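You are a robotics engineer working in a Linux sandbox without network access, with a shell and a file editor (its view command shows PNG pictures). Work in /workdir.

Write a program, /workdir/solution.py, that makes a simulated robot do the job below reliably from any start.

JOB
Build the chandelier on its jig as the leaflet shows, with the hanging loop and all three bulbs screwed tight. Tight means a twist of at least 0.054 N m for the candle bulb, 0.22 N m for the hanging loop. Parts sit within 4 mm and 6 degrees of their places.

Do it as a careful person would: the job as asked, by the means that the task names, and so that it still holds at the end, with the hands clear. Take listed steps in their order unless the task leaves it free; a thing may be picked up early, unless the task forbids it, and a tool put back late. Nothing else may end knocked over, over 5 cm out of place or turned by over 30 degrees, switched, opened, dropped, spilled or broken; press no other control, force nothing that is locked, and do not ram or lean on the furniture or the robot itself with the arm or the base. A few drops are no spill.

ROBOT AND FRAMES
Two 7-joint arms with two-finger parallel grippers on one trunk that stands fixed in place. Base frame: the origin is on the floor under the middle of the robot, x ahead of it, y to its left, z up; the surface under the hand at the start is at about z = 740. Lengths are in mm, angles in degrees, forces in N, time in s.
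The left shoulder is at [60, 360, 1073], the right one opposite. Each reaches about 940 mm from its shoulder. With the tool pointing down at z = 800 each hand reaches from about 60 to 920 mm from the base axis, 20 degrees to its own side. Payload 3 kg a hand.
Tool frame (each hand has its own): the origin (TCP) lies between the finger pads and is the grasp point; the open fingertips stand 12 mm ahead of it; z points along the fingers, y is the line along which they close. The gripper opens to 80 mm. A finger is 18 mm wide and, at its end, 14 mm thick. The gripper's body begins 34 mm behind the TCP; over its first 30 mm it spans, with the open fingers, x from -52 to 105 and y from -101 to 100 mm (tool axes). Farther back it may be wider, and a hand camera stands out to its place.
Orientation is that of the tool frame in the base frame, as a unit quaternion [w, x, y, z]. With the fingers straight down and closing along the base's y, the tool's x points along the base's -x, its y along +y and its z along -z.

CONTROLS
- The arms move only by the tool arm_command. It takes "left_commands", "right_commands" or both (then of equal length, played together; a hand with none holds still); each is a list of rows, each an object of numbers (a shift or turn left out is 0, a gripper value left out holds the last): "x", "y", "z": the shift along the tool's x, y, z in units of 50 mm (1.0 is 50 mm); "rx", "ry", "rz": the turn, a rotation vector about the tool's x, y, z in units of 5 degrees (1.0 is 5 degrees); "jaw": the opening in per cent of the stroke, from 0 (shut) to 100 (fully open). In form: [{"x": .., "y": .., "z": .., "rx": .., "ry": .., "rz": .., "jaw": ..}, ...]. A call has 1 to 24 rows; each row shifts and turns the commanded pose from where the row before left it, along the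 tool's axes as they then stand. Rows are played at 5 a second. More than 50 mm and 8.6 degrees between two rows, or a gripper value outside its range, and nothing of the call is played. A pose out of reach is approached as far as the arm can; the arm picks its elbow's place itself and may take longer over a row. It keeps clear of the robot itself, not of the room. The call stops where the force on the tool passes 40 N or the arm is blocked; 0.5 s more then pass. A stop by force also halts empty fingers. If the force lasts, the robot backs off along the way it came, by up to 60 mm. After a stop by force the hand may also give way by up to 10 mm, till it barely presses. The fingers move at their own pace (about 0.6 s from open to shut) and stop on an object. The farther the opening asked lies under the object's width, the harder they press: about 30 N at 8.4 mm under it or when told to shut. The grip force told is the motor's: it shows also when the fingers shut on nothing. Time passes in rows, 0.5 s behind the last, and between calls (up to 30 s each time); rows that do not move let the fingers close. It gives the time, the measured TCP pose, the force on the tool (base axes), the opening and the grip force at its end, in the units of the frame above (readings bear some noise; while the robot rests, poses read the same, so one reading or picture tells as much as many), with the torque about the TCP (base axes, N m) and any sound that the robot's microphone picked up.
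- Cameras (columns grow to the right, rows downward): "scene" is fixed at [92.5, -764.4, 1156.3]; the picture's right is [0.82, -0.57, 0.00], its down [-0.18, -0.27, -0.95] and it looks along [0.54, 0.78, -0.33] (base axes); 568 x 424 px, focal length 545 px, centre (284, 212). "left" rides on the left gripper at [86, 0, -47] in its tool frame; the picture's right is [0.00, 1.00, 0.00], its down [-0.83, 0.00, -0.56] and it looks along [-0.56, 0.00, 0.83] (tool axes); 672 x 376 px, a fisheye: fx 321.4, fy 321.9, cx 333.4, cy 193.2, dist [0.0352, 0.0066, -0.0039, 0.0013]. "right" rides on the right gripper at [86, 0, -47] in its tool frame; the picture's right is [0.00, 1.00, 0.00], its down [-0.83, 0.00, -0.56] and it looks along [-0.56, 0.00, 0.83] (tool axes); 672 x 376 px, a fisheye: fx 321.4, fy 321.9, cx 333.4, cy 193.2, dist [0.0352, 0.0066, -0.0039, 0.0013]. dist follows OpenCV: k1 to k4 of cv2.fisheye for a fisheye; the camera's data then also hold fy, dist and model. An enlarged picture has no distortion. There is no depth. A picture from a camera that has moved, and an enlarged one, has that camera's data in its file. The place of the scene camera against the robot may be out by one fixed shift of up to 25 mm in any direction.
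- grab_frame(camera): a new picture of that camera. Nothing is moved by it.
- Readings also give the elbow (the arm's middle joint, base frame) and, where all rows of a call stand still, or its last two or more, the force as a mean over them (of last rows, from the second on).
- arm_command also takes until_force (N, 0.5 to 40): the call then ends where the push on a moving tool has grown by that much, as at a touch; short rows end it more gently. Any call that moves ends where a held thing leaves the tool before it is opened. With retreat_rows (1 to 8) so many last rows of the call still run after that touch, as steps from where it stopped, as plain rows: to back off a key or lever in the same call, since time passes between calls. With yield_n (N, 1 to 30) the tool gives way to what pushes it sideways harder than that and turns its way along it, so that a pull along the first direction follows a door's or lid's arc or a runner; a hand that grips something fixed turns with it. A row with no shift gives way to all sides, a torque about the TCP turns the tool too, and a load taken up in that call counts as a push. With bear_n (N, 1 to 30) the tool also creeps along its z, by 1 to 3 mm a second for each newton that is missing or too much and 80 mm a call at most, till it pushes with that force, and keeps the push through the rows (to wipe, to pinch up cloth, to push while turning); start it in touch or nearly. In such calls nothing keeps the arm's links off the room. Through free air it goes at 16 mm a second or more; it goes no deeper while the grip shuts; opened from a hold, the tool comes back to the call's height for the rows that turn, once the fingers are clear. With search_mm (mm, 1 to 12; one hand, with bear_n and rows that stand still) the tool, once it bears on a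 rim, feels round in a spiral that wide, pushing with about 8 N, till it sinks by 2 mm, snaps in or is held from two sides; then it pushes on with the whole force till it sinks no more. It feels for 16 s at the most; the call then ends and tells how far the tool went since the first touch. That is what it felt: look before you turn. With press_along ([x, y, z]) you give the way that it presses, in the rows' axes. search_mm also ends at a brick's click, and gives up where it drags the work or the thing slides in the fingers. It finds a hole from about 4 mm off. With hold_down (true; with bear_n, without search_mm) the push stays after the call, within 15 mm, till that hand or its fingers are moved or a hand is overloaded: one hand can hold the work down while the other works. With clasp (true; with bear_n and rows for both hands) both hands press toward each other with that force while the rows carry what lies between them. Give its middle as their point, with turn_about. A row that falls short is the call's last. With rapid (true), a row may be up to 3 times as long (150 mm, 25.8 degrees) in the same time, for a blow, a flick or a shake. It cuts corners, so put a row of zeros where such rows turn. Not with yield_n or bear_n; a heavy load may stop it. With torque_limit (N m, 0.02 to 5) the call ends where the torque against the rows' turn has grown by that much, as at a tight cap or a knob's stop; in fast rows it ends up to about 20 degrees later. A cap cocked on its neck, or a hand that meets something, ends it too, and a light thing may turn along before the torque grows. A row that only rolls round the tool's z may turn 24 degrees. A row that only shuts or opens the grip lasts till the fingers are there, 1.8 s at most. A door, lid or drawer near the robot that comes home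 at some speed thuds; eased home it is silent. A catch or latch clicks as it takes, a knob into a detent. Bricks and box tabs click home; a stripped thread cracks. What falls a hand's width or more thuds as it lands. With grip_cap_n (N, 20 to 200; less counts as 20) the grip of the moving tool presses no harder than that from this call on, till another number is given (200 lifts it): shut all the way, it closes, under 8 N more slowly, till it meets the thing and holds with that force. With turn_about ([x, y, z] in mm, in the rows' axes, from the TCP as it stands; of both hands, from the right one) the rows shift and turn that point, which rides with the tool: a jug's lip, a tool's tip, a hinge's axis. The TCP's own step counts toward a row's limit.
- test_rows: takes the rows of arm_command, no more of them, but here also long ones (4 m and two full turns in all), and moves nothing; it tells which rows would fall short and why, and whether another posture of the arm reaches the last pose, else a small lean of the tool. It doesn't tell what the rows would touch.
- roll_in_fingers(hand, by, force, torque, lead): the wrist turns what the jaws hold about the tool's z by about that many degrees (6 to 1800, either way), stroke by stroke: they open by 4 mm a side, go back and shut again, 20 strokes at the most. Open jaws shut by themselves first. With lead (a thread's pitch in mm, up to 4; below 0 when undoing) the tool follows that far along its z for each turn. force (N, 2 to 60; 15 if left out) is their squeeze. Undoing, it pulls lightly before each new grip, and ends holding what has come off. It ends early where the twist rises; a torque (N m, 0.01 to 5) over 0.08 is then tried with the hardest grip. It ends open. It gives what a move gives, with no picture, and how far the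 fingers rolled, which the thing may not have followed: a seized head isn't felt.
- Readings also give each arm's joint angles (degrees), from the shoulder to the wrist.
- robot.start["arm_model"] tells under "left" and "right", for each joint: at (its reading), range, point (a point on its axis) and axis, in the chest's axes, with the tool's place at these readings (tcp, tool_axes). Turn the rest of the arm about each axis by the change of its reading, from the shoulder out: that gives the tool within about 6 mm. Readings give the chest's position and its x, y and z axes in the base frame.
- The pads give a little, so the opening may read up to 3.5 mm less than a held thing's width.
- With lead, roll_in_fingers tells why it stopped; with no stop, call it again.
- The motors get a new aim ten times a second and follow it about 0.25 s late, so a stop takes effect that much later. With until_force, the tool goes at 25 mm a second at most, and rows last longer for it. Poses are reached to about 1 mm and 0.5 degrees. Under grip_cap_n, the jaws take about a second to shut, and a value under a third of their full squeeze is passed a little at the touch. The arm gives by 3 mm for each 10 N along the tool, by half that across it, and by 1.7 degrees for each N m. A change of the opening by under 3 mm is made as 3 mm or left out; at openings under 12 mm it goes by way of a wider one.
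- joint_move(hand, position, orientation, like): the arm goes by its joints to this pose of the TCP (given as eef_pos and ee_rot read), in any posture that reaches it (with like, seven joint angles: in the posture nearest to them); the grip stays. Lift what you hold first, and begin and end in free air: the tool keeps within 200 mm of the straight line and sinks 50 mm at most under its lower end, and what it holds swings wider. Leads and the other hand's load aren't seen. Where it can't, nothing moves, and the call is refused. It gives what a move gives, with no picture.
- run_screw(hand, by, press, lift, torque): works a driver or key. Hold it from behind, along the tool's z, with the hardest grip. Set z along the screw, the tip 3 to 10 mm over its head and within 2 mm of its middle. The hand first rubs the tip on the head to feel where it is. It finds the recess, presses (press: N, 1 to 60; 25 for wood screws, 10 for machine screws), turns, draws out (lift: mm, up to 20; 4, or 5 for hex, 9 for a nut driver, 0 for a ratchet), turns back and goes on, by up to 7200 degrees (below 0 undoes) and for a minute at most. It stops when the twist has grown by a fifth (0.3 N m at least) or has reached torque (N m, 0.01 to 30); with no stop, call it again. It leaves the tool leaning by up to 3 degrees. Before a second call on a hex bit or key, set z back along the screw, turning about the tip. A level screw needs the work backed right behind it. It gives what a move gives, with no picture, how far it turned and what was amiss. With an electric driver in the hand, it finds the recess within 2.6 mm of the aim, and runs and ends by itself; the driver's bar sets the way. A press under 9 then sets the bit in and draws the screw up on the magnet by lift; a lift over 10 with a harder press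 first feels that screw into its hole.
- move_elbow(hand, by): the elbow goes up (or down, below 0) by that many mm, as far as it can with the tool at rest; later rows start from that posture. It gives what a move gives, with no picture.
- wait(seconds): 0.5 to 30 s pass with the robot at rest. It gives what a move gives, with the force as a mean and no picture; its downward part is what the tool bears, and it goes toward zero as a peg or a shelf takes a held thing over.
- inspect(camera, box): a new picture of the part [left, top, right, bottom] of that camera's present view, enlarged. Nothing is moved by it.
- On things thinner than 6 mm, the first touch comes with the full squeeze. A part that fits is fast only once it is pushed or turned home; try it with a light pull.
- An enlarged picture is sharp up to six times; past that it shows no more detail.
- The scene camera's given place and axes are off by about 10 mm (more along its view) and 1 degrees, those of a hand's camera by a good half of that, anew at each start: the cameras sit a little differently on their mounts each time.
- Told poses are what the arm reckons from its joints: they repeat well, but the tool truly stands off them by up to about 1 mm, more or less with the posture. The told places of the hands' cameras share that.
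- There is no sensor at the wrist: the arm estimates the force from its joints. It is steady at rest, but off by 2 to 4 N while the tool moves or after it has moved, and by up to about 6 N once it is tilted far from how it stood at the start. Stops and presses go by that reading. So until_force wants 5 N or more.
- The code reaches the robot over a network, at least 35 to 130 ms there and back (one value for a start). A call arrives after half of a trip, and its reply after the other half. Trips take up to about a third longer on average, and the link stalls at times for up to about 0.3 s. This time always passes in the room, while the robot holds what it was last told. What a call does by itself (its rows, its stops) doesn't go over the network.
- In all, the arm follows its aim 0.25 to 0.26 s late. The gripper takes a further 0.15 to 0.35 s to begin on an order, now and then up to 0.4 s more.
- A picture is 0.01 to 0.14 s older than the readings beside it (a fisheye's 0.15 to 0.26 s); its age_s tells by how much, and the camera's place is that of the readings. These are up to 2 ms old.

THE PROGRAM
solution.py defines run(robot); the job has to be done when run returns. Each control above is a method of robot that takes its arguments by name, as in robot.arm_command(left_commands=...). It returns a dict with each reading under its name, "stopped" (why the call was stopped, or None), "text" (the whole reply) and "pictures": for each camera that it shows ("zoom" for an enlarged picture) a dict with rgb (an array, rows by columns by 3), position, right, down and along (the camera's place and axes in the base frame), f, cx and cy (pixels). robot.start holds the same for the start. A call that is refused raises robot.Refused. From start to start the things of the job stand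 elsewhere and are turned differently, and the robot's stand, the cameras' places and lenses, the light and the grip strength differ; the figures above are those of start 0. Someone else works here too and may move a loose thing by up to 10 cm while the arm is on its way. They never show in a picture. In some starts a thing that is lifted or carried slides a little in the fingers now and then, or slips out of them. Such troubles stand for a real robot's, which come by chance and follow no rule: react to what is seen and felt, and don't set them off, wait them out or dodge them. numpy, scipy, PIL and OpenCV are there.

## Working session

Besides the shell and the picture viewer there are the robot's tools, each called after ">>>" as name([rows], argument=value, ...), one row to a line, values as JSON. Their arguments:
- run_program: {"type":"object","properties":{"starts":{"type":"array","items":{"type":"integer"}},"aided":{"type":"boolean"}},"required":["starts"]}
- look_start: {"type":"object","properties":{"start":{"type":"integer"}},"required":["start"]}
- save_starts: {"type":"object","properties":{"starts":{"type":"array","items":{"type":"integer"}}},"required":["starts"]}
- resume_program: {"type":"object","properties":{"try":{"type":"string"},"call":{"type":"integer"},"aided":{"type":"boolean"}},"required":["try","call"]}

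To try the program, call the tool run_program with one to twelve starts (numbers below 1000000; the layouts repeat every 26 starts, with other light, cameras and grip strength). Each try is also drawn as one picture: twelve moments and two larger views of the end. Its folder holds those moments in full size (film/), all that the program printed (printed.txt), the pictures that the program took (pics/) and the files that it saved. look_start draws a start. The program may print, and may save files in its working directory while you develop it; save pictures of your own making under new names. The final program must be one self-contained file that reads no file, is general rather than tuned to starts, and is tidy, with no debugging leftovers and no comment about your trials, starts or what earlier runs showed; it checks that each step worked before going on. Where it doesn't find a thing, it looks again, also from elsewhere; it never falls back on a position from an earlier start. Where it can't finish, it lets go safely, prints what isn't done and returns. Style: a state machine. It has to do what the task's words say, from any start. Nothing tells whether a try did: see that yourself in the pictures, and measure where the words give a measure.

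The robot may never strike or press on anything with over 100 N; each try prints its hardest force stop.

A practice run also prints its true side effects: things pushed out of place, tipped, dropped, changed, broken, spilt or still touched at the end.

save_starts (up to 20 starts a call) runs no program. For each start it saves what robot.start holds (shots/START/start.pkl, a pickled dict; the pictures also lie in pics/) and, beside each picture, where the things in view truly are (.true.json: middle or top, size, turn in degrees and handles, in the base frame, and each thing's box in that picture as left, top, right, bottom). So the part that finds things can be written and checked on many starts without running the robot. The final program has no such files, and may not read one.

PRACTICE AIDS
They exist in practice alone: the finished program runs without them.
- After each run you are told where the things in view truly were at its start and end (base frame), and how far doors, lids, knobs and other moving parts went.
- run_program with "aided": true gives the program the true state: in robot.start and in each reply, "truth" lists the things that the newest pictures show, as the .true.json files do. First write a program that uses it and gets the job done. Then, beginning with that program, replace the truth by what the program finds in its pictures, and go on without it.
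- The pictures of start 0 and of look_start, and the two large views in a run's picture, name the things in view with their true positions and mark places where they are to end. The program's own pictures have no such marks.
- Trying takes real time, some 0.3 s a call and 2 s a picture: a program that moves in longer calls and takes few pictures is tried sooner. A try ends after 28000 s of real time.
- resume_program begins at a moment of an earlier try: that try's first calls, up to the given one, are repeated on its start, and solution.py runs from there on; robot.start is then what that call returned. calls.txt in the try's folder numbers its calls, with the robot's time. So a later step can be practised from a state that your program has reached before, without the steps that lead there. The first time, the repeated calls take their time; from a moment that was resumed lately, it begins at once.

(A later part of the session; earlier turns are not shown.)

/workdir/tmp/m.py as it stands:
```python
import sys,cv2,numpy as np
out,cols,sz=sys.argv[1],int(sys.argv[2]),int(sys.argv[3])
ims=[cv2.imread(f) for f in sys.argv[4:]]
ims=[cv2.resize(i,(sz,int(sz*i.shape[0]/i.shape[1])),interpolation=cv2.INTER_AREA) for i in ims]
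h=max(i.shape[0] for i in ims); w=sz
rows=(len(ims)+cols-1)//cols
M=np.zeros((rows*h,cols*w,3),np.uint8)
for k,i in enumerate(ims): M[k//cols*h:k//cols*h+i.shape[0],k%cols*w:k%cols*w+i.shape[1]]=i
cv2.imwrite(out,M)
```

>>> run_program(starts=[0])

```text
start 0: the program ran to its end; ended at 24 s after 23 calls; force stops 0; side effects: none; picture: runs/006_start0/film.png
truly, at the start (base frame, mm): chandelier arm middle [617.0, 260.0, 803.0], turned -180.0 degrees; brass cup middle [712.0, 140.0, 747.0], turned 62.0 degrees; candle sleeve middle [559.0, 208.0, 765.0], turned 173.0 degrees; glass shade middle [758.0, 26.0, 795.0], turned 4.0 degrees; chandelier arm middle [617.0, 330.0, 803.0], turned -180.0 degrees; brass cup middle [594.0, 505.0, 747.0], turned -76.0 degrees; candle sleeve middle [411.0, -19.0, 765.0], turned 6.0 degrees; glass shade middle [484.0, -97.0, 795.0], turned -119.0 degrees; chandelier arm middle [617.0, 400.0, 803.0], turned -180.0 degrees; brass cup middle [416.0, 482.0, 747.0], turned 149.0 degrees; candle sleeve middle [477.0, 330.0, 765.0], turned 36.0 degrees; glass shade middle [450.0, -208.0, 795.0], turned 84.0 degrees; hub cover middle [676.0, -363.0, 755.0], turned -179.0 degrees; stem column middle [374.0, -183.0, 777.0], turned -20.0 degrees; brass collar middle [614.0, -80.0, 752.0], turned 87.0 degrees; candle bulb middle [419.0, 96.0, 756.0], turned -26.0 degrees
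truly, at the end (base frame, mm): chandelier arm middle [617.0, 260.0, 803.0], turned -180.0 degrees; brass cup middle [712.0, 140.0, 747.0], turned 62.0 degrees; candle sleeve middle [559.0, 208.0, 765.0], turned 173.0 degrees; glass shade middle [758.0, 26.0, 795.0], turned 4.0 degrees; chandelier arm middle [617.0, 330.0, 803.0], turned -180.0 degrees; brass cup middle [594.0, 505.0, 747.0], turned -76.0 degrees; candle sleeve middle [411.0, -19.0, 765.0], turned 6.0 degrees; glass shade middle [484.0, -97.0, 795.0], turned -119.0 degrees; chandelier arm middle [617.0, 400.0, 803.0], turned -180.0 degrees; brass cup middle [416.0, 482.0, 747.0], turned 149.0 degrees; candle sleeve middle [477.0, 330.0, 765.0], turned 36.0 degrees; glass shade middle [450.0, -208.0, 795.0], turned 84.0 degrees; hub cover middle [676.0, -363.0, 755.0], turned -179.0 degrees; stem column middle [374.0, -183.0, 777.0], turned -20.0 degrees; brass collar middle [614.0, -80.0, 752.0], turned 87.0 degrees; candle bulb middle [419.0, 96.0, 756.0], turned -26.0 degrees
.22]
right_grip_width: 79.9
right_finger_force: 0.1
right_joint angles: [10.6, 5.1, 0.6, 131.0, 65.7, 55.2, -124.6]
right_elbow: [167.8, -339.1, 1380.1]
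right joints allow a turn about the tool's z of: [240.0, -80.0]
chest position: [-0.0, -0.1, 1072.9]
chest axes: [[1.0, 0.0, 0.0], [0.0, 1.0, 0.0], [0.0, 0.0, 1.0]]
hand0 [218, 186, 451, 376] 2.49 times; it has an f, cx and cy of its own (672, 672, 3) 800.0 332.3 81.7 [ 0.0037  0.9946 -0.1041]
1.0850725173950195
fing0 [299, 231, 371, 303] 7.80 times; it has an f, cx and cy of its own (672, 672, 3) 2506.8 323.0 -256.6 [ 0.0037  0.9946 -0.1041]
[560.5, 200.2, 1000.2] [-0.001, 0.001, 1.0, 0.0] [220.0, -100.0]
hand1 [218, 186, 451, 376] 2.49 times; it has an f, cx and cy of its own (672, 672, 3) 800.0 332.3 81.7 [ 0.0037  0.9946 -0.1041]
1.0525946617126465
fing1 [299, 231, 371, 303] 7.80 times; it has an f, cx and cy of its own (672, 672, 3) 2506.8 323.0 -256.6 [ 0.0037  0.9946 -0.1041]
[560.1, 200.1, 999.5] [0.001, 0.706, 0.708, 0.002] [130.0, -190.0]
time: 16.3
left_eef_pos: [560.2, 199.9, 999.8]
left_ee_rot: [-0.001, -0.707, 0.707, 0.001]
left_force: [-0.3, -0.5, 0.4]
left_moment: [0.11, 0.0, 0.04]
left_grip_width: 79.9
left_finger_force: 0.0
left_joint angles: [8.7, 1.1, 9.1, 128.3, -0.2, 50.6, 107.9]
left_elbow: [145.0, 334.1, 1386.9]
right_eef_pos: [561.3, -149.6, 989.6]
right_ee_rot: [0.3, -0.641, 0.642, 0.296]
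right_force: [-2.3, 1.1, 0.9]
right_moment: [-0.1, -0.32, -0.24]
right_grip_width: 79.9
right_finger_force: 0.0
right_joint angles: [10.6, 5.0, 0.6, 131.0, 65.7, 55.1, -124.4]
right_elbow: [168.0, -339.2, 1381.1]
left joints allow a turn about the tool's z of: [310.0, -10.0]
chest position: [-0.0, -0.1, 1072.9]
chest axes: [[1.0, 0.0, 0.0], [0.0, 1.0, 0.0], [0.0, 0.0, 1.0]]
hand2 [218, 186, 451, 376] 2.49 times; it has an f, cx and cy of its own (672, 672, 3) 800.0 332.3 81.7 [ 0.0037  0.9946 -0.1041]
fing2 [299, 231, 371, 303] 7.80 times; it has an f, cx and cy of its own (672, 672, 3) 2506.8 323.0 -256.6 [ 0.0037  0.9946 -0.1041]
79.9 21.1
40.0 22.5
0.0 23.9
{'stopped': None, 'text': 'left hand would fall short: row 1 (row 1: the arm is stretched; short by 220.0 mm and 0.0 degrees; no clear posture reaches the last pose from here)', 'left hand would fall short': 'row 1 (row 1: the arm is stretched; short by 220.0 mm and 0.0 degrees; no clear posture reaches the last pose from here)', 'pictures': {}}
{'stopped': None, 'text': 'every row is in reach', 'every row is in reach': '', 'pictures': {}}
```

```bash
cd /workdir/runs/006_start0; cat printed.txt; python3 ../../tmp/m.py ../../tmp/a.png 3 600 hand?.png fing?.png own*.png
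```

```text
1.3765199184417725
time: 5.7
left_eef_pos: [560.5, 200.1, 1000.2]
left_ee_rot: [-0.001, 0.001, 1.0, 0.0]
left_force: [-0.8, 0.1, -2.0]
left_moment: [-0.02, -0.07, -0.06]
left_grip_width: 79.9
left_finger_force: 0.0
left_joint angles: [7.6, 1.1, 10.1, 128.3, -0.3, 50.6, 17.8]
left_elbow: [145.1, 333.9, 1387.1]
right_eef_pos: [561.4, -149.5, 989.7]
right_ee_rot: [-0.3, 0.642, -0.641, -0.296]
right_force: [-2.4, 0.9, 0.8]
right_moment: [-0.08, -0.3, -0.22]
right_grip_width: 79.9
right_finger_force: 0.1
right_joint angles: [10.6, 5.1, 0.6, 131.0, 65.7, 55.2, -124.6]
right_elbow: [167.8, -339.1, 1380.1]
right joints allow a turn about the tool's z of: [240.0, -80.0]
chest position: [-0.0, -0.1, 1072.9]
chest axes: [[1.0, 0.0, 0.0], [0.0, 1.0, 0.0], [0.0, 0.0, 1.0]]
hand0 [218, 186, 451, 376] 2.49 times; it has an f, cx and cy of its own (672, 672, 3) 800.0 332.3 81.7 [ 0.0037  0.9946 -0.1041]
1.0850725173950195
fing0 [299, 231, 371, 303] 7.80 times; it has an f, cx and cy of its own (672, 672, 3) 2506.8 323.0 -256.6 [ 0.0037  0.9946 -0.1041]
[560.5, 200.2, 1000.2] [-0.001, 0.001, 1.0, 0.0] [220.0, -100.0]
hand1 [218, 186, 451, 376] 2.49 times; it has an f, cx and cy of its own (672, 672, 3) 800.0 332.3 81.7 [ 0.0037  0.9946 -0.1041]
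1.0525946617126465
fing1 [299, 231, 371, 303] 7.80 times; it has an f, cx and cy of its own (672, 672, 3) 2506.8 323.0 -256.6 [ 0.0037  0.9946 -0.1041]
[560.1, 200.1, 999.5] [0.001, 0.706, 0.708, 0.002] [130.0, -190.0]
time: 16.3
left_eef_pos: [560.2, 199.9, 999.8]
left_ee_rot: [-0.001, -0.707, 0.707, 0.001]
left_force: [-0.3, -0.5, 0.4]
left_moment: [0.11, 0.0, 0.04]
left_grip_width: 79.9
left_finger_force: 0.0
left_joint angles: [8.7, 1.1, 9.1, 128.3, -0.2, 50.6, 107.9]
left_elbow: [145.0, 334.1, 1386.9]
right_eef_pos: [561.3, -149.6, 989.6]
right_ee_rot: [0.3, -0.641, 0.642, 0.296]
right_force: [-2.3, 1.1, 0.9]
right_moment: [-0.1, -0.32, -0.24]
right_grip_width: 79.9
right_finger_force: 0.0
right_joint angles: [10.6, 5.0, 0.6, 131.0, 65.7, 55.1, -124.4]
right_elbow: [168.0, -339.2, 1381.1]
left joints allow a turn about the tool's z of: [310.0, -10.0]
chest position: [-0.0, -0.1, 1072.9]
chest axes: [[1.0, 0.0, 0.0], [0.0, 1.0, 0.0], [0.0, 0.0, 1.0]]
hand2 [218, 186, 451, 376] 2.49 times; it has an f, cx and cy of its own (672, 672, 3) 800.0 332.3 81.7 [ 0.0037  0.9946 -0.1041]
fing2 [299, 231, 371, 303] 7.80 times; it has an f, cx and cy of its own (672, 672, 3) 2506.8 323.0 -256.6 [ 0.0037  0.9946 -0.1041]
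79.9 21.1
40.0 22.5
0.0 23.9
{'stopped': None, 'text': 'left hand would fall short: row 1 (row 1: the arm is stretched; short by 220.0 mm and 0.0 degrees; no clear posture reaches the last pose from here)', 'left hand would fall short': 'row 1 (row 1: the arm is stretched; short by 220.0 mm and 0.0 degrees; no clear posture reaches the last pose from here)', 'pictures': {}}
{'stopped': None, 'text': 'every row is in reach', 'every row is in reach': '', 'pictures': {}}
```

View /workdir/tmp/a.png

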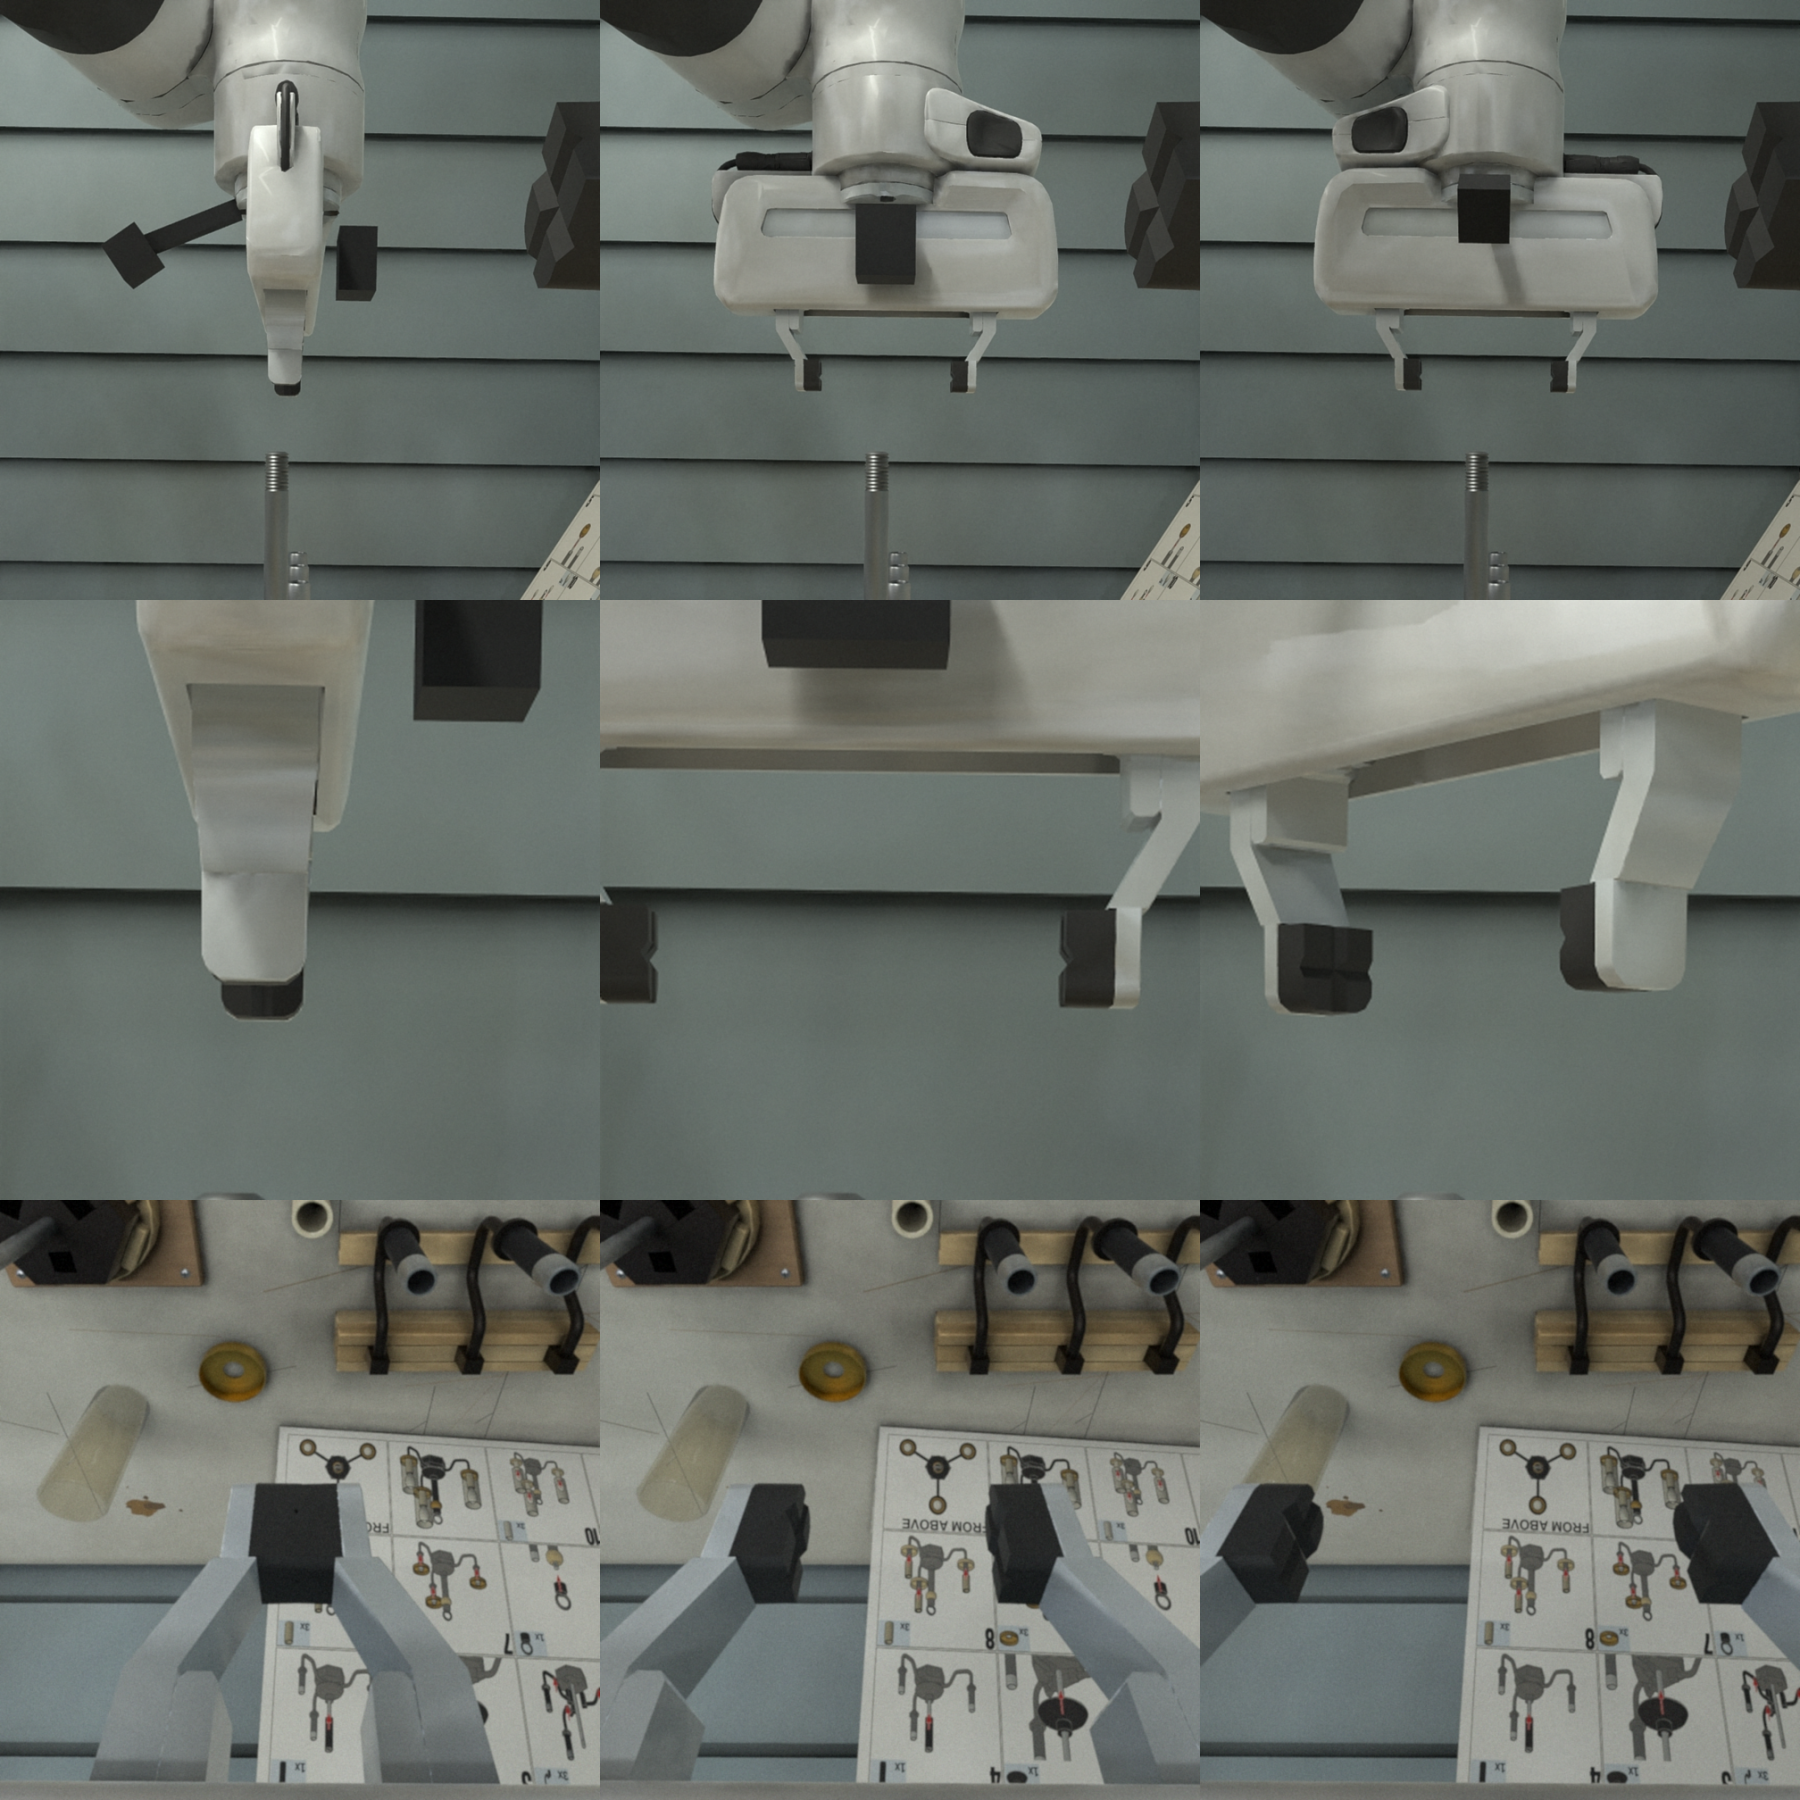

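```bash
cd /workdir; cat > tmp/base.py <<'E'
import numpy as np, cv2, math, pickle, time
from scipy.spatial.transform import Rotation as Rot
np.set_printoptions(suppress=True,precision=2,linewidth=160)
def q2R(q): return Rot.from_quat([q[1],q[2],q[3],q[0]]).as_matrix()
def Rz(a): return Rot.from_euler('z',a,degrees=True).as_matrix()
def Ry(a): return Rot.from_euler('y',a,degrees=True).as_matrix()
def Rx(a): return Rot.from_euler('x',a,degrees=True).as_matrix()
def ori(az,tilt=0,roll=0): return Rz(az)@np.diag([1.,-1,-1])@Ry(tilt)@Rz(roll)
CAM_T=np.array([86.,0,-47])
CAM_R=np.array([[0,1,0],[-0.8275,0,-0.5614],[-0.5614,0,0.8275]]).T
def fish(P,pos,Rc):
    c=Rc.T@(np.array(P,float)-pos)
    r=math.hypot(c[0],c[1])+1e-9; th=math.atan2(r,c[2])
    k=[0.0352, 0.0066, -0.0039, 0.0013]
    td=th*(1+k[0]*th**2+k[1]*th**4+k[2]*th**6+k[3]*th**8)
    return 333.4+321.4*td*c[0]/r, 193.2+321.9*td*c[1]/r, np.linalg.norm(c)
class Bot:
    def __init__(s,robot):
        s.r=robot; s.last=robot.start; s.ang={'left':np.array([180.,0,0]),'right':np.array([180.,0,0])}; s.log=[]
    def pose(s,h): return np.array(s.last[h+'_eef_pos'],float), q2R(s.last[h+'_ee_rot'])
    def cmd(s,h,rows,**k):
        s.last=s.r.arm_command(**{h+'_commands':rows},**k); return s.last
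    def rows(s,h,p,ang,step=45,astep=8):
        p0,R=s.pose(h); a0=s.ang[h]; a1=np.array((list(ang)+[0,0])[:3],float) if ang is not None else a0
        p=np.array(p,float)
        n=max(1,int(math.ceil(max(np.linalg.norm(p-p0)/step,np.linalg.norm(a1-a0)/astep*1.05))))
        out=[]
        for i in range(1,n+1):
            Rn=ori(*(a0+(a1-a0)*i/n))
            d=R.T@(p-p0)/n/50; a=Rot.from_matrix(R.T@Rn).as_rotvec(degrees=True)/5
            out.append({k:float(v) for k,v in zip(('x','y','z','rx','ry','rz'),(*d,*a))}); R=Rn
        return out,a1
    def move(s,h,p,ang=None,step=45,astep=7.5,still=0,**k):
        rows,s.ang[h]=s.rows(h,p,ang,step,astep)
        rows+=[dict(x=0)]*still
        for i in range(0,len(rows),24):
            r=s.cmd(h,rows[i:i+24],**k)
            if r['stopped']: print('stopped',r['stopped']); break
        e=np.linalg.norm(s.pose(h)[0]-p)
        if e>3 and not k: print('SHORT',h,p,ang,e,s.last['text'][:300])
        return r
    def err(s,h,p):
        q,R=s.pose(h)
        return q-p, Rot.from_matrix(R@ori(*s.ang[h]).T).as_rotvec(degrees=True)
    def jaw(s,h,mm,**k): return s.cmd(h,[dict(jaw=mm/80*100)],**k)
    def wait(s,t=0.5): s.last=s.r.wait(seconds=t); return s.last
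    def keep(s,h,z,name):
        z=dict(z,hand=h,name=name,tool=s.pose(h),joints=s.last[h+'_joint angles'],width=s.last[h+'_grip_width'])
        z['jpg']=cv2.imencode('.png',z.pop('rgb')[:,:,::-1])[1]
        s.log.append(z); return z
    def dump(s): pickle.dump(s.log,open('log.pkl','wb'))
    def frame(s,h,name): return s.keep(h,s.r.grab_frame(camera=h)['pictures'][h],name)
    def zoom(s,h,P,size,name):
        p,R=s.pose(h)
        u,v,d=fish(P,p+R@CAM_T,R@CAM_R)
        w=size/d*321/2
        box=[int(max(0,u-w)),int(max(0,v-w)),int(min(672,u+w)),int(min(376,v+w))]
        try: r=s.r.inspect(camera=h,box=box)
        except s.r.Refused as e:
            print('refused',name,box,e); return
        return s.keep(h,r['pictures']['zoom'],name)
    def aim(s,h,P,dist,ang,off=0,**k):
        R=ori(*ang); d=R@Ry(-34.15+off)@np.array([0,0,1.])
        return s.move(h,np.array(P)-d*dist-R@CAM_T,ang,**k)
E
cat tmp/base.py > solution.py; cat >> solution.py <<'E'
def run(robot):
    b=Bot(robot)
    T=robot.start['truth']
    arm=[t for t in T if t['name']=='chandelier arm'][1]['centre']
    J=np.array([arm[0]-47,arm[1]-280,750.])
    b.move('right',[350,-500,1100],(180,0))
    p=np.array([500,200,1050.])
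    b.move('left',p,(150,10)); print(b.last['time'],*b.err('left',p))
    for i in range(3): b.wait(); print(b.last['time'],*b.err('left',p),b.last['left_force'])
    for i in range(2): b.cmd('left',[dict(x=0)]); print('zero',b.last['time'],*b.err('left',p),b.last['left_force'])
    for i in range(4): b.move('left',p); print('corr',b.last['time'],*b.err('left',p),b.last['left_force'])
    for i in range(5): b.cmd('left',[dict(x=0.004)]); print('0.2',b.last['time'],*b.err('left',p),b.last['left_force'])
    for h,azs in (('left',[(180,0),(250,20),(180,30),(90,20),(0,30),(0,10),(60,45)]),('right',[(180,0),(110,20),(180,30),(270,20),(360,30),(360,10),(300,45)])):
        for a in azs:
            b.aim(h,J,360,a,off=15 if a[1]<15 else 0,still=2)
            print(a,b.last[h+'_eef_pos'],b.last[h+'_joint angles'],b.last['time'])
            b.zoom(h,J,190,'cal')
        b.move(h,[350,500 if h=='left' else -500,1100],(180,0))
    b.dump()
E
```

```text
(no output)
```

>>> run_program(starts=[0,13,21], aided=true)

```text
start 0: the program ran to its end; ended at 71 s after 46 calls; force stops 0; side effects: none; picture: runs/007_start0/film.png
truly, at the start (base frame, mm): chandelier arm middle [617.0, 260.0, 803.0], turned -180.0 degrees; brass cup middle [712.0, 140.0, 747.0], turned 62.0 degrees; candle sleeve middle [559.0, 208.0, 765.0], turned 173.0 degrees; glass shade middle [758.0, 26.0, 795.0], turned 4.0 degrees; chandelier arm middle [617.0, 330.0, 803.0], turned -180.0 degrees; brass cup middle [594.0, 505.0, 747.0], turned -76.0 degrees; candle sleeve middle [411.0, -19.0, 765.0], turned 6.0 degrees; glass shade middle [484.0, -97.0, 795.0], turned -119.0 degrees; chandelier arm middle [617.0, 400.0, 803.0], turned -180.0 degrees; brass cup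 middle [416.0, 482.0, 747.0], turned 149.0 degrees; candle sleeve middle [477.0, 330.0, 765.0], turned 36.0 degrees; glass shade middle [450.0, -208.0, 795.0], turned 84.0 degrees; hub cover middle [676.0, -363.0, 755.0], turned -179.0 degrees; stem column middle [374.0, -183.0, 777.0], turned -20.0 degrees; brass collar middle [614.0, -80.0, 752.0], turned 87.0 degrees; candle bulb middle [419.0, 96.0, 756.0], turned -26.0 degrees
truly, at the end (base frame, mm): chandelier arm middle [617.0, 260.0, 803.0], turned -180.0 degrees; brass cup middle [712.0, 140.0, 747.0], turned 62.0 degrees; candle sleeve middle [559.0, 208.0, 765.0], turned 173.0 degrees; glass shade middle [758.0, 26.0, 795.0], turned 4.0 degrees; chandelier arm middle [617.0, 330.0, 803.0], turned -180.0 degrees; brass cup middle [594.0, 505.0, 747.0], turned -76.0 degrees; candle sleeve middle [411.0, -19.0, 765.0], turned 6.0 degrees; glass shade middle [484.0, -97.0, 795.0], turned -119.0 degrees; chandelier arm middle [617.0, 400.0, 803.0], turned -180.0 degrees; brass cup middle [416.0, 482.0, 747.0], turned 149.0 degrees; candle sleeve middle [477.0, 330.0, 765.0], turned 36.0 degrees; glass shade middle [450.0, -208.0, 795.0], turned 84.0 degrees; hub cover middle [676.0, -363.0, 755.0], turned -179.0 degrees; stem column middle [374.0, -183.0, 777.0], turned -20.0 degrees; brass collar middle [614.0, -80.0, 752.0], turned 87.0 degrees; candle bulb middle [419.0, 96.0, 756.0], turned -26.0 degrees
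4.6 [0.4 0.4 0.1] [-0.21 -0.08 -0.01]
5.7 [0.6 0.2 0.1] [-0.3  -0.07  0.25] [-0.7, 0.9, -0.1]
6.9 [0.6 0.2 0.1] [-0.3  -0.07  0.25] [-0.7, 1.0, 0.0]
8.0 [0.6 0.2 0.1] [-0.3  -0.07  0.25] [-0.5, 0.9, -0.1]
zero 8.8 [0.6 0.2 0.1] [-0.3  -0.07  0.25] [-0.7, 1.0, 0.0]
zero 9.7 [0.6 0.2 0.1] [-0.3  -0.07  0.25] [-0.6, 0.9, -0.1]
corr 10.5 [-0.1 -0.5 -0.1] [ 0.52  0.09 -0.42] [-2.3, 1.1, 1.3]
corr 11.3 [0.6 0.4 0.1] [-0.3  -0.07  0.25] [-0.5, 1.5, 0.0]
corr 12.2 [-1.   0.   0.1] [-0.2  -0.09  0.13] [-1.0, 0.4, -1.5]
corr 13.0 [0.  0.1 0. ] [ 0.28  0.02 -0.16] [-0.5, -1.2, 0.0]
0.2 13.8 [0.1 0.2 0.1] [ 0.28  0.02 -0.16] [-0.3, -1.0, 0.2]
0.2 14.7 [0.1 0.2 0.1] [ 0.28  0.02 -0.16] [-0.4, -1.2, -0.1]
0.2 15.5 [0.1 0.2 0.1] [ 0.28  0.02 -0.16] [-0.4, -1.1, 0.1]
0.2 16.3 [0.1 0.2 0.1] [ 0.28  0.02 -0.16] [-0.4, -1.0, 0.0]
0.2 17.1 [-0.4  0.6  0. ] [ 0.28  0.02 -0.16] [0.0, 0.6, 0.6]
(180, 0) [537.7, 49.2, 1042.8] [15.9, 5.6, 17.6, 116.1, -1.9, 58.7, 34.2] 19.2
(250, 20) [562.3, 28.6, 1025.9] [15.3, 10.6, 14.0, 113.8, 21.5, 54.3, 86.6] 22.6
(180, 30) [594.1, 50.2, 1025.5] [12.5, 34.0, 18.2, 76.7, 4.5, 97.0, 29.8] 25.8
(90, 20) [570.9, 73.5, 1025.5] [9.8, 17.2, 27.2, 103.4, -24.7, 75.5, -43.8] 29.6
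(0, 30) [544.7, 49.8, 1025.5] [3.9, -0.1, 29.5, 133.4, -38.4, 26.1, -114.8] 33.4
(0, 10) [550.7, 50.0, 1043.9] [4.0, 3.8, 29.9, 120.9, -10.1, 48.2, -139.9] 35.1
(60, 45) [522.3, -32.2, 1009.8] [27.7, 26.2, 29.5, 98.1, -51.6, 87.7, -46.6] 38.3
SHORT left [350, 500, 1100] (180, 0) 3.5749125863439275 time: 42.7
left_eef_pos: [352.5, 501.3, 1102.2]
left_ee_rot: [0.0, 0.002, 1.0, -0.002]
left_force: [0.4, -0.3, -1.0]
left_moment: [-0.02, -0.05, -0.01]
left_grip_width: 79.9
left_finger_force: 0.1
left_joint angles: [-18.1, -42.6, -6.7, 152.1, -4.6, 70.5, -21.7]
left_elbow: [-89.0, 320.8, 1361.1]
ri
(180, 0) [537.7, 49.9, 1042.8] [20.4, 16.5, 22.4, 102.4, -7.0, 62.5, 45.2] 47.1
(110, 20) [561.6, 72.0, 1025.7] [21.2, 20.0, 17.2, 102.0, 16.5, 53.9, 98.0] 50.5
(180, 30) [595.1, 49.8, 1025.6] [20.0, 48.2, 22.9, 54.4, 1.6, 103.6, 39.5] 53.7
(270, 20) [569.8, 26.4, 1025.6] [17.4, 29.6, 30.7, 86.4, -28.2, 83.9, -36.4] 57.5
(360, 30) [544.9, 50.8, 1025.4] [5.5, 12.8, 39.0, 118.3, -48.4, 38.5, -102.6] 61.2
(360, 10) [551.6, 49.0, 1044.0] [-2.0, 19.0, 47.4, 106.4, -24.8, 55.5, -123.5] 63.0
(300, 45) [522.5, 133.1, 1009.0] [40.5, 42.9, 27.0, 71.5, -53.9, 99.5, -48.7] 66.2

start 13: the program ran to its end; ended at 67 s after 46 calls; force stops 0; side effects: none; picture: runs/007_start13/film.png
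truly, at the start (base frame, mm): chandelier arm middle [567.0, 210.0, 803.0], turned -180.0 degrees; brass cup middle [600.0, 93.0, 747.0], turned -42.0 degrees; candle sleeve middle [471.0, 308.0, 765.0], turned -77.0 degrees; glass shade middle [711.0, -62.0, 795.0], turned 168.0 degrees; chandelier arm middle [567.0, 280.0, 803.0], turned -180.0 degrees; brass cup middle [335.0, -39.0, 747.0], turned -94.0 degrees; candle sleeve middle [415.0, 260.0, 765.0], turned -139.0 degrees; glass shade middle [805.0, -348.0, 795.0], turned 55.0 degrees; chandelier arm middle [567.0, 350.0, 803.0], turned -180.0 degrees; brass cup middle [443.0, 446.0, 747.0], turned -134.0 degrees; candle sleeve middle [428.0, 370.0, 765.0], turned -6.0 degrees; glass shade middle [561.0, -451.0, 795.0], turned -18.0 degrees; hub cover middle [403.0, -249.0, 755.0], turned -159.0 degrees; stem column middle [404.0, -429.0, 777.0], turned -7.0 degrees; brass collar middle [425.0, -359.0, 752.0], turned 46.0 degrees; candle bulb middle [425.0, 43.0, 757.0], turned -137.0 degrees
truly, at the end (base frame, mm): chandelier arm middle [567.0, 210.0, 803.0], turned -180.0 degrees; brass cup middle [600.0, 93.0, 747.0], turned -42.0 degrees; candle sleeve middle [471.0, 308.0, 765.0], turned -77.0 degrees; glass shade middle [711.0, -62.0, 795.0], turned 168.0 degrees; chandelier arm middle [567.0, 280.0, 803.0], turned -180.0 degrees; brass cup middle [335.0, -39.0, 747.0], turned -94.0 degrees; candle sleeve middle [415.0, 260.0, 765.0], turned -139.0 degrees; glass shade middle [805.0, -348.0, 795.0], turned 55.0 degrees; chandelier arm middle [567.0, 350.0, 803.0], turned -180.0 degrees; brass cup middle [443.0, 446.0, 747.0], turned -134.0 degrees; candle sleeve middle [428.0, 370.0, 765.0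], turned -6.0 degrees; glass shade middle [561.0, -451.0, 795.0], turned -18.0 degrees; hub cover middle [403.0, -249.0, 755.0], turned -159.0 degrees; stem column middle [404.0, -429.0, 777.0], turned -7.0 degrees; brass collar middle [425.0, -359.0, 752.0], turned 46.0 degrees; candle bulb middle [425.0, 43.0, 757.0], turned -137.0 degrees
4.3 [ 0.  -0.2 -0.1] [-0.18  0.03 -0.01]
5.3 [0.3 0.6 0. ] [-0.18  0.03 -0.01] [-1.4, 0.9, 0.8]
6.3 [0.3 0.6 0. ] [-0.18  0.03 -0.01] [-1.5, 0.9, 0.7]
7.4 [0.3 0.6 0. ] [-0.18  0.03 -0.01] [-1.5, 1.1, 0.7]
zero 8.1 [0.3 0.6 0. ] [-0.18  0.03 -0.01] [-1.4, 1.0, 0.6]
zero 8.9 [0.3 0.6 0. ] [-0.18  0.03 -0.01] [-1.5, 1.0, 0.8]
corr 9.7 [-0.2 -0.4  0. ] [-0.18  0.03 -0.01] [-1.0, 0.8, 0.1]
corr 10.4 [-0.3  0.2  0.2] [ 0.41 -0.01  0.05] [-1.9, -0.9, 0.3]
corr 11.2 [-0.2  0.2  0.2] [ 0.41 -0.01  0.05] [-1.8, -1.0, 0.4]
corr 11.9 [ 0.8 -0.1  0.3] [-0.46 -0.14  0.03] [-1.8, -1.5, 0.3]
0.2 12.7 [ 0.7 -0.2  0.3] [-0.46 -0.14  0.03] [-2.0, -1.3, 0.2]
0.2 13.4 [ 0.7 -0.1  0.3] [-0.46 -0.14  0.03] [-1.8, -1.4, 0.3]
0.2 14.2 [-0.2  0.3  0.3] [-0.46 -0.14  0.03] [-1.6, -1.4, -0.2]
0.2 14.9 [-0.2  0.3  0.3] [-0.46 -0.14  0.03] [-1.7, -1.3, -0.1]
0.2 15.7 [-0.2  0.3  0.3] [-0.46 -0.14  0.03] [-1.7, -1.3, -0.1]
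(180, 0) [487.3, -0.6, 1042.9] [20.4, 3.7, 20.1, 118.4, -1.7, 58.1, 41.3] 17.6
(250, 20) [512.3, -21.4, 1025.6] [19.5, 8.2, 16.8, 117.7, 21.9, 50.8, 92.8] 20.9
(180, 30) [544.9, 0.1, 1024.7] [15.7, 30.2, 20.2, 83.4, 7.0, 93.2, 34.1] 23.9
(90, 20) [519.6, 23.2, 1025.5] [14.2, 15.4, 29.3, 105.7, -22.4, 76.0, -38.0] 27.5
(0, 30) [495.3, -0.4, 1026.2] [10.1, -1.4, 31.5, 133.6, -39.9, 30.5, -106.4] 31.1
(0, 10) [500.2, 0.3, 1043.2] [10.4, 1.9, 30.4, 122.9, -9.5, 48.4, -133.5] 32.8
(60, 45) [473.5, -82.8, 1009.0] [36.3, 29.0, 27.8, 93.4, -48.9, 92.8, -43.1] 35.8
(180, 0) [489.3, -0.6, 1043.4] [26.7, 3.7, 13.4, 118.2, -1.0, 58.2, 40.6] 43.4
(110, 20) [511.7, 21.9, 1026.0] [25.5, 7.9, 10.7, 117.7, 23.2, 51.1, 91.9] 46.6
(180, 30) [545.4, -0.2, 1025.4] [20.1, 29.3, 14.4, 83.6, 9.5, 93.0, 32.9] 49.6
(270, 20) [519.4, -22.9, 1025.6] [19.6, 15.0, 23.5, 105.4, -21.2, 76.2, -39.1] 53.2
(360, 30) [495.6, -0.5, 1025.2] [15.8, -1.3, 25.6, 133.8, -40.2, 30.1, -106.3] 56.9
(360, 10) [500.6, 0.4, 1044.3] [16.1, 1.7, 24.7, 122.8, -9.1, 48.3, -133.9] 58.5
(300, 45) [472.6, 81.9, 1009.5] [39.7, 28.0, 23.6, 93.7, -47.0, 91.9, -44.4] 61.5

start 21: the program crashed; ended at 37 s after 31 calls; force stops 0; side effects: none; picture: runs/007_start21/film.png
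truly, at the start (base frame, mm): chandelier arm middle [517.0, 60.0, 803.0], turned -180.0 degrees; brass cup middle [335.0, 286.0, 747.0], turned 180.0 degrees; candle sleeve middle [345.0, -19.0, 765.0], turned 98.0 degrees; glass shade middle [566.0, -436.0, 795.0], turned 14.0 degrees; chandelier arm middle [517.0, 130.0, 803.0], turned -180.0 degrees; brass cup middle [537.0, -24.0, 747.0], turned 173.0 degrees; candle sleeve middle [288.0, -68.0, 765.0], turned 146.0 degrees; glass shade middle [290.0, -318.0, 795.0], turned 117.0 degrees; chandelier arm middle [517.0, 200.0, 803.0], turned -180.0 degrees; brass cup middle [266.0, 110.0, 747.0], turned 140.0 degrees; candle sleeve middle [469.0, -12.0, 765.0], turned 179.0 degrees; glass shade middle [393.0, -372.0, 795.0], turned -70.0 degrees; hub cover middle [320.0, -190.0, 755.0], turned -43.0 degrees; stem column middle [754.0, -217.0, 777.0], turned 146.0 degrees; brass collar middle [393.0, -462.0, 752.0], turned 144.0 degrees; candle bulb middle [599.0, -301.0, 757.0], turned -14.0 degrees
truly, at the end (base frame, mm): chandelier arm middle [517.0, 60.0, 803.0], turned -180.0 degrees; brass cup middle [335.0, 286.0, 747.0], turned 180.0 degrees; candle sleeve middle [345.0, -19.0, 765.0], turned 98.0 degrees; glass shade middle [566.0, -436.0, 795.0], turned 14.0 degrees; chandelier arm middle [517.0, 130.0, 803.0], turned -180.0 degrees; brass cup middle [537.0, -24.0, 747.0], turned 173.0 degrees; candle sleeve middle [288.0, -68.0, 765.0], turned 146.0 degrees; glass shade middle [290.0, -318.0, 795.0], turned 117.0 degrees; chandelier arm middle [517.0, 200.0, 803.0], turned -180.0 degrees; brass cup middle [266.0, 110.0, 747.0], turned 140.0 degrees; candle sleeve middle [469.0, -12.0, 765.0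], turned 179.0 degrees; glass shade middle [393.0, -372.0, 795.0], turned -70.0 degrees; hub cover middle [320.0, -190.0, 755.0], turned -43.0 degrees; stem column middle [754.0, -217.0, 777.0], turned 146.0 degrees; brass collar middle [393.0, -462.0, 752.0], turned 144.0 degrees; candle bulb middle [599.0, -301.0, 757.0], turned -14.0 degrees
02  0.22 -0.13] [1.6, -0.9, -0.1]
zero 8.2 [-0.1 -0.6 -0.1] [-0.02  0.22 -0.13] [1.7, -0.9, -0.2]
corr 9.0 [0.3 0.6 0.2] [-0.13 -0.22 -0.03] [1.8, -0.1, 0.0]
corr 9.8 [-0.5 -0.2  0.1] [-0.01  0.22 -0.02] [1.0, 0.0, -0.9]
corr 10.6 [-0.2 -0.3  0.2] [-0.01  0.22 -0.02] [1.0, -0.2, -0.9]
corr 11.4 [0.1 0.2 0. ] [ 0.29 -0.45  0.04] [0.1, -0.3, -1.3]
0.2 12.2 [0.1 0.2 0. ] [ 0.28 -0.45 -0.07] [0.3, -0.3, -1.3]
0.2 13.0 [0.1 0.2 0. ] [ 0.28 -0.45 -0.07] [0.2, -0.3, -1.2]
0.2 13.7 [0.1 0.2 0. ] [ 0.28 -0.45 -0.07] [0.1, -0.4, -1.1]
0.2 14.5 [0.1 0.2 0. ] [ 0.28 -0.45 -0.07] [0.0, -0.2, -1.2]
0.2 15.3 [-0.7  0.2  0. ] [ 0.28 -0.45 -0.07] [-0.5, -1.6, -1.0]
(180, 0) [439.8, -149.9, 1043.5] [37.4, 17.1, 17.7, 100.9, -5.8, 62.8, 57.3] 17.9
(250, 20) [461.7, -171.6, 1025.9] [37.5, 18.7, 13.2, 104.2, 17.7, 49.1, 108.9] 21.2
(180, 30) [495.6, -149.9, 1024.7] [30.0, 41.8, 20.7, 65.7, 8.5, 94.7, 47.6] 24.4
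(90, 20) [469.6, -127.0, 1026.3] [31.8, 30.8, 28.4, 83.4, -24.4, 87.5, -26.3] 28.1
(0, 30) [445.0, -149.9, 1025.1] [22.9, 15.1, 36.8, 113.8, -49.2, 47.8, -90.2] 31.8
(0, 10) [450.8, -150.0, 1043.5] [16.4, 19.3, 42.2, 104.1, -24.8, 58.2, -111.4] 33.6
SHORT left [ 422.33 -232.57 1009.52] (60, 45) 10.133648162807482 time: 36.5
left_eef_pos: [426.0, -224.1, 1013.7]
left_ee_rot: [-0.158, 0.834, 0.424, 0.316]
left_force: [1.9, 1.3, -1.4]
left_moment: [0.05, 0.17, 0.15]
left_grip_width: 79.9
left_finger_force: 0.0
left_joint angles: [54.2, 46.4, 23.7, 62.8, -49.0, 101.5, -48.8]
left_elbow: [198.1, 113.1, 1235.9]
le
(60, 45) [426.0, -224.1, 1013.7] [54.2, 46.4, 23.7, 62.8, -49.0, 101.5, -48.8] 36.5
Traceback (most recent call last):
  File "solution.py", line 82, in run
    b.move(h,[350,500 if h=='left' else -500,1100],(180,0))
    ~~~~~~^^^^^^^^^^^^^^^^^^^^^^^^^^^^^^^^^^^^^^^^^^^^^^^^^
  File "solution.py", line 37, in move
    r=s.cmd(h,rows[i:i+24],**k)
  File "solution.py", line 22, in cmd
    s.last=s.r.arm_command(**{h+'_commands':rows},**k); return s.last
           ~~~~~~~~~~~~~~~^^^^^^^^^^^^^^^^^^^^^^^^^^^^
Refused: row 1 steps farther than a row can; nothing moved
```

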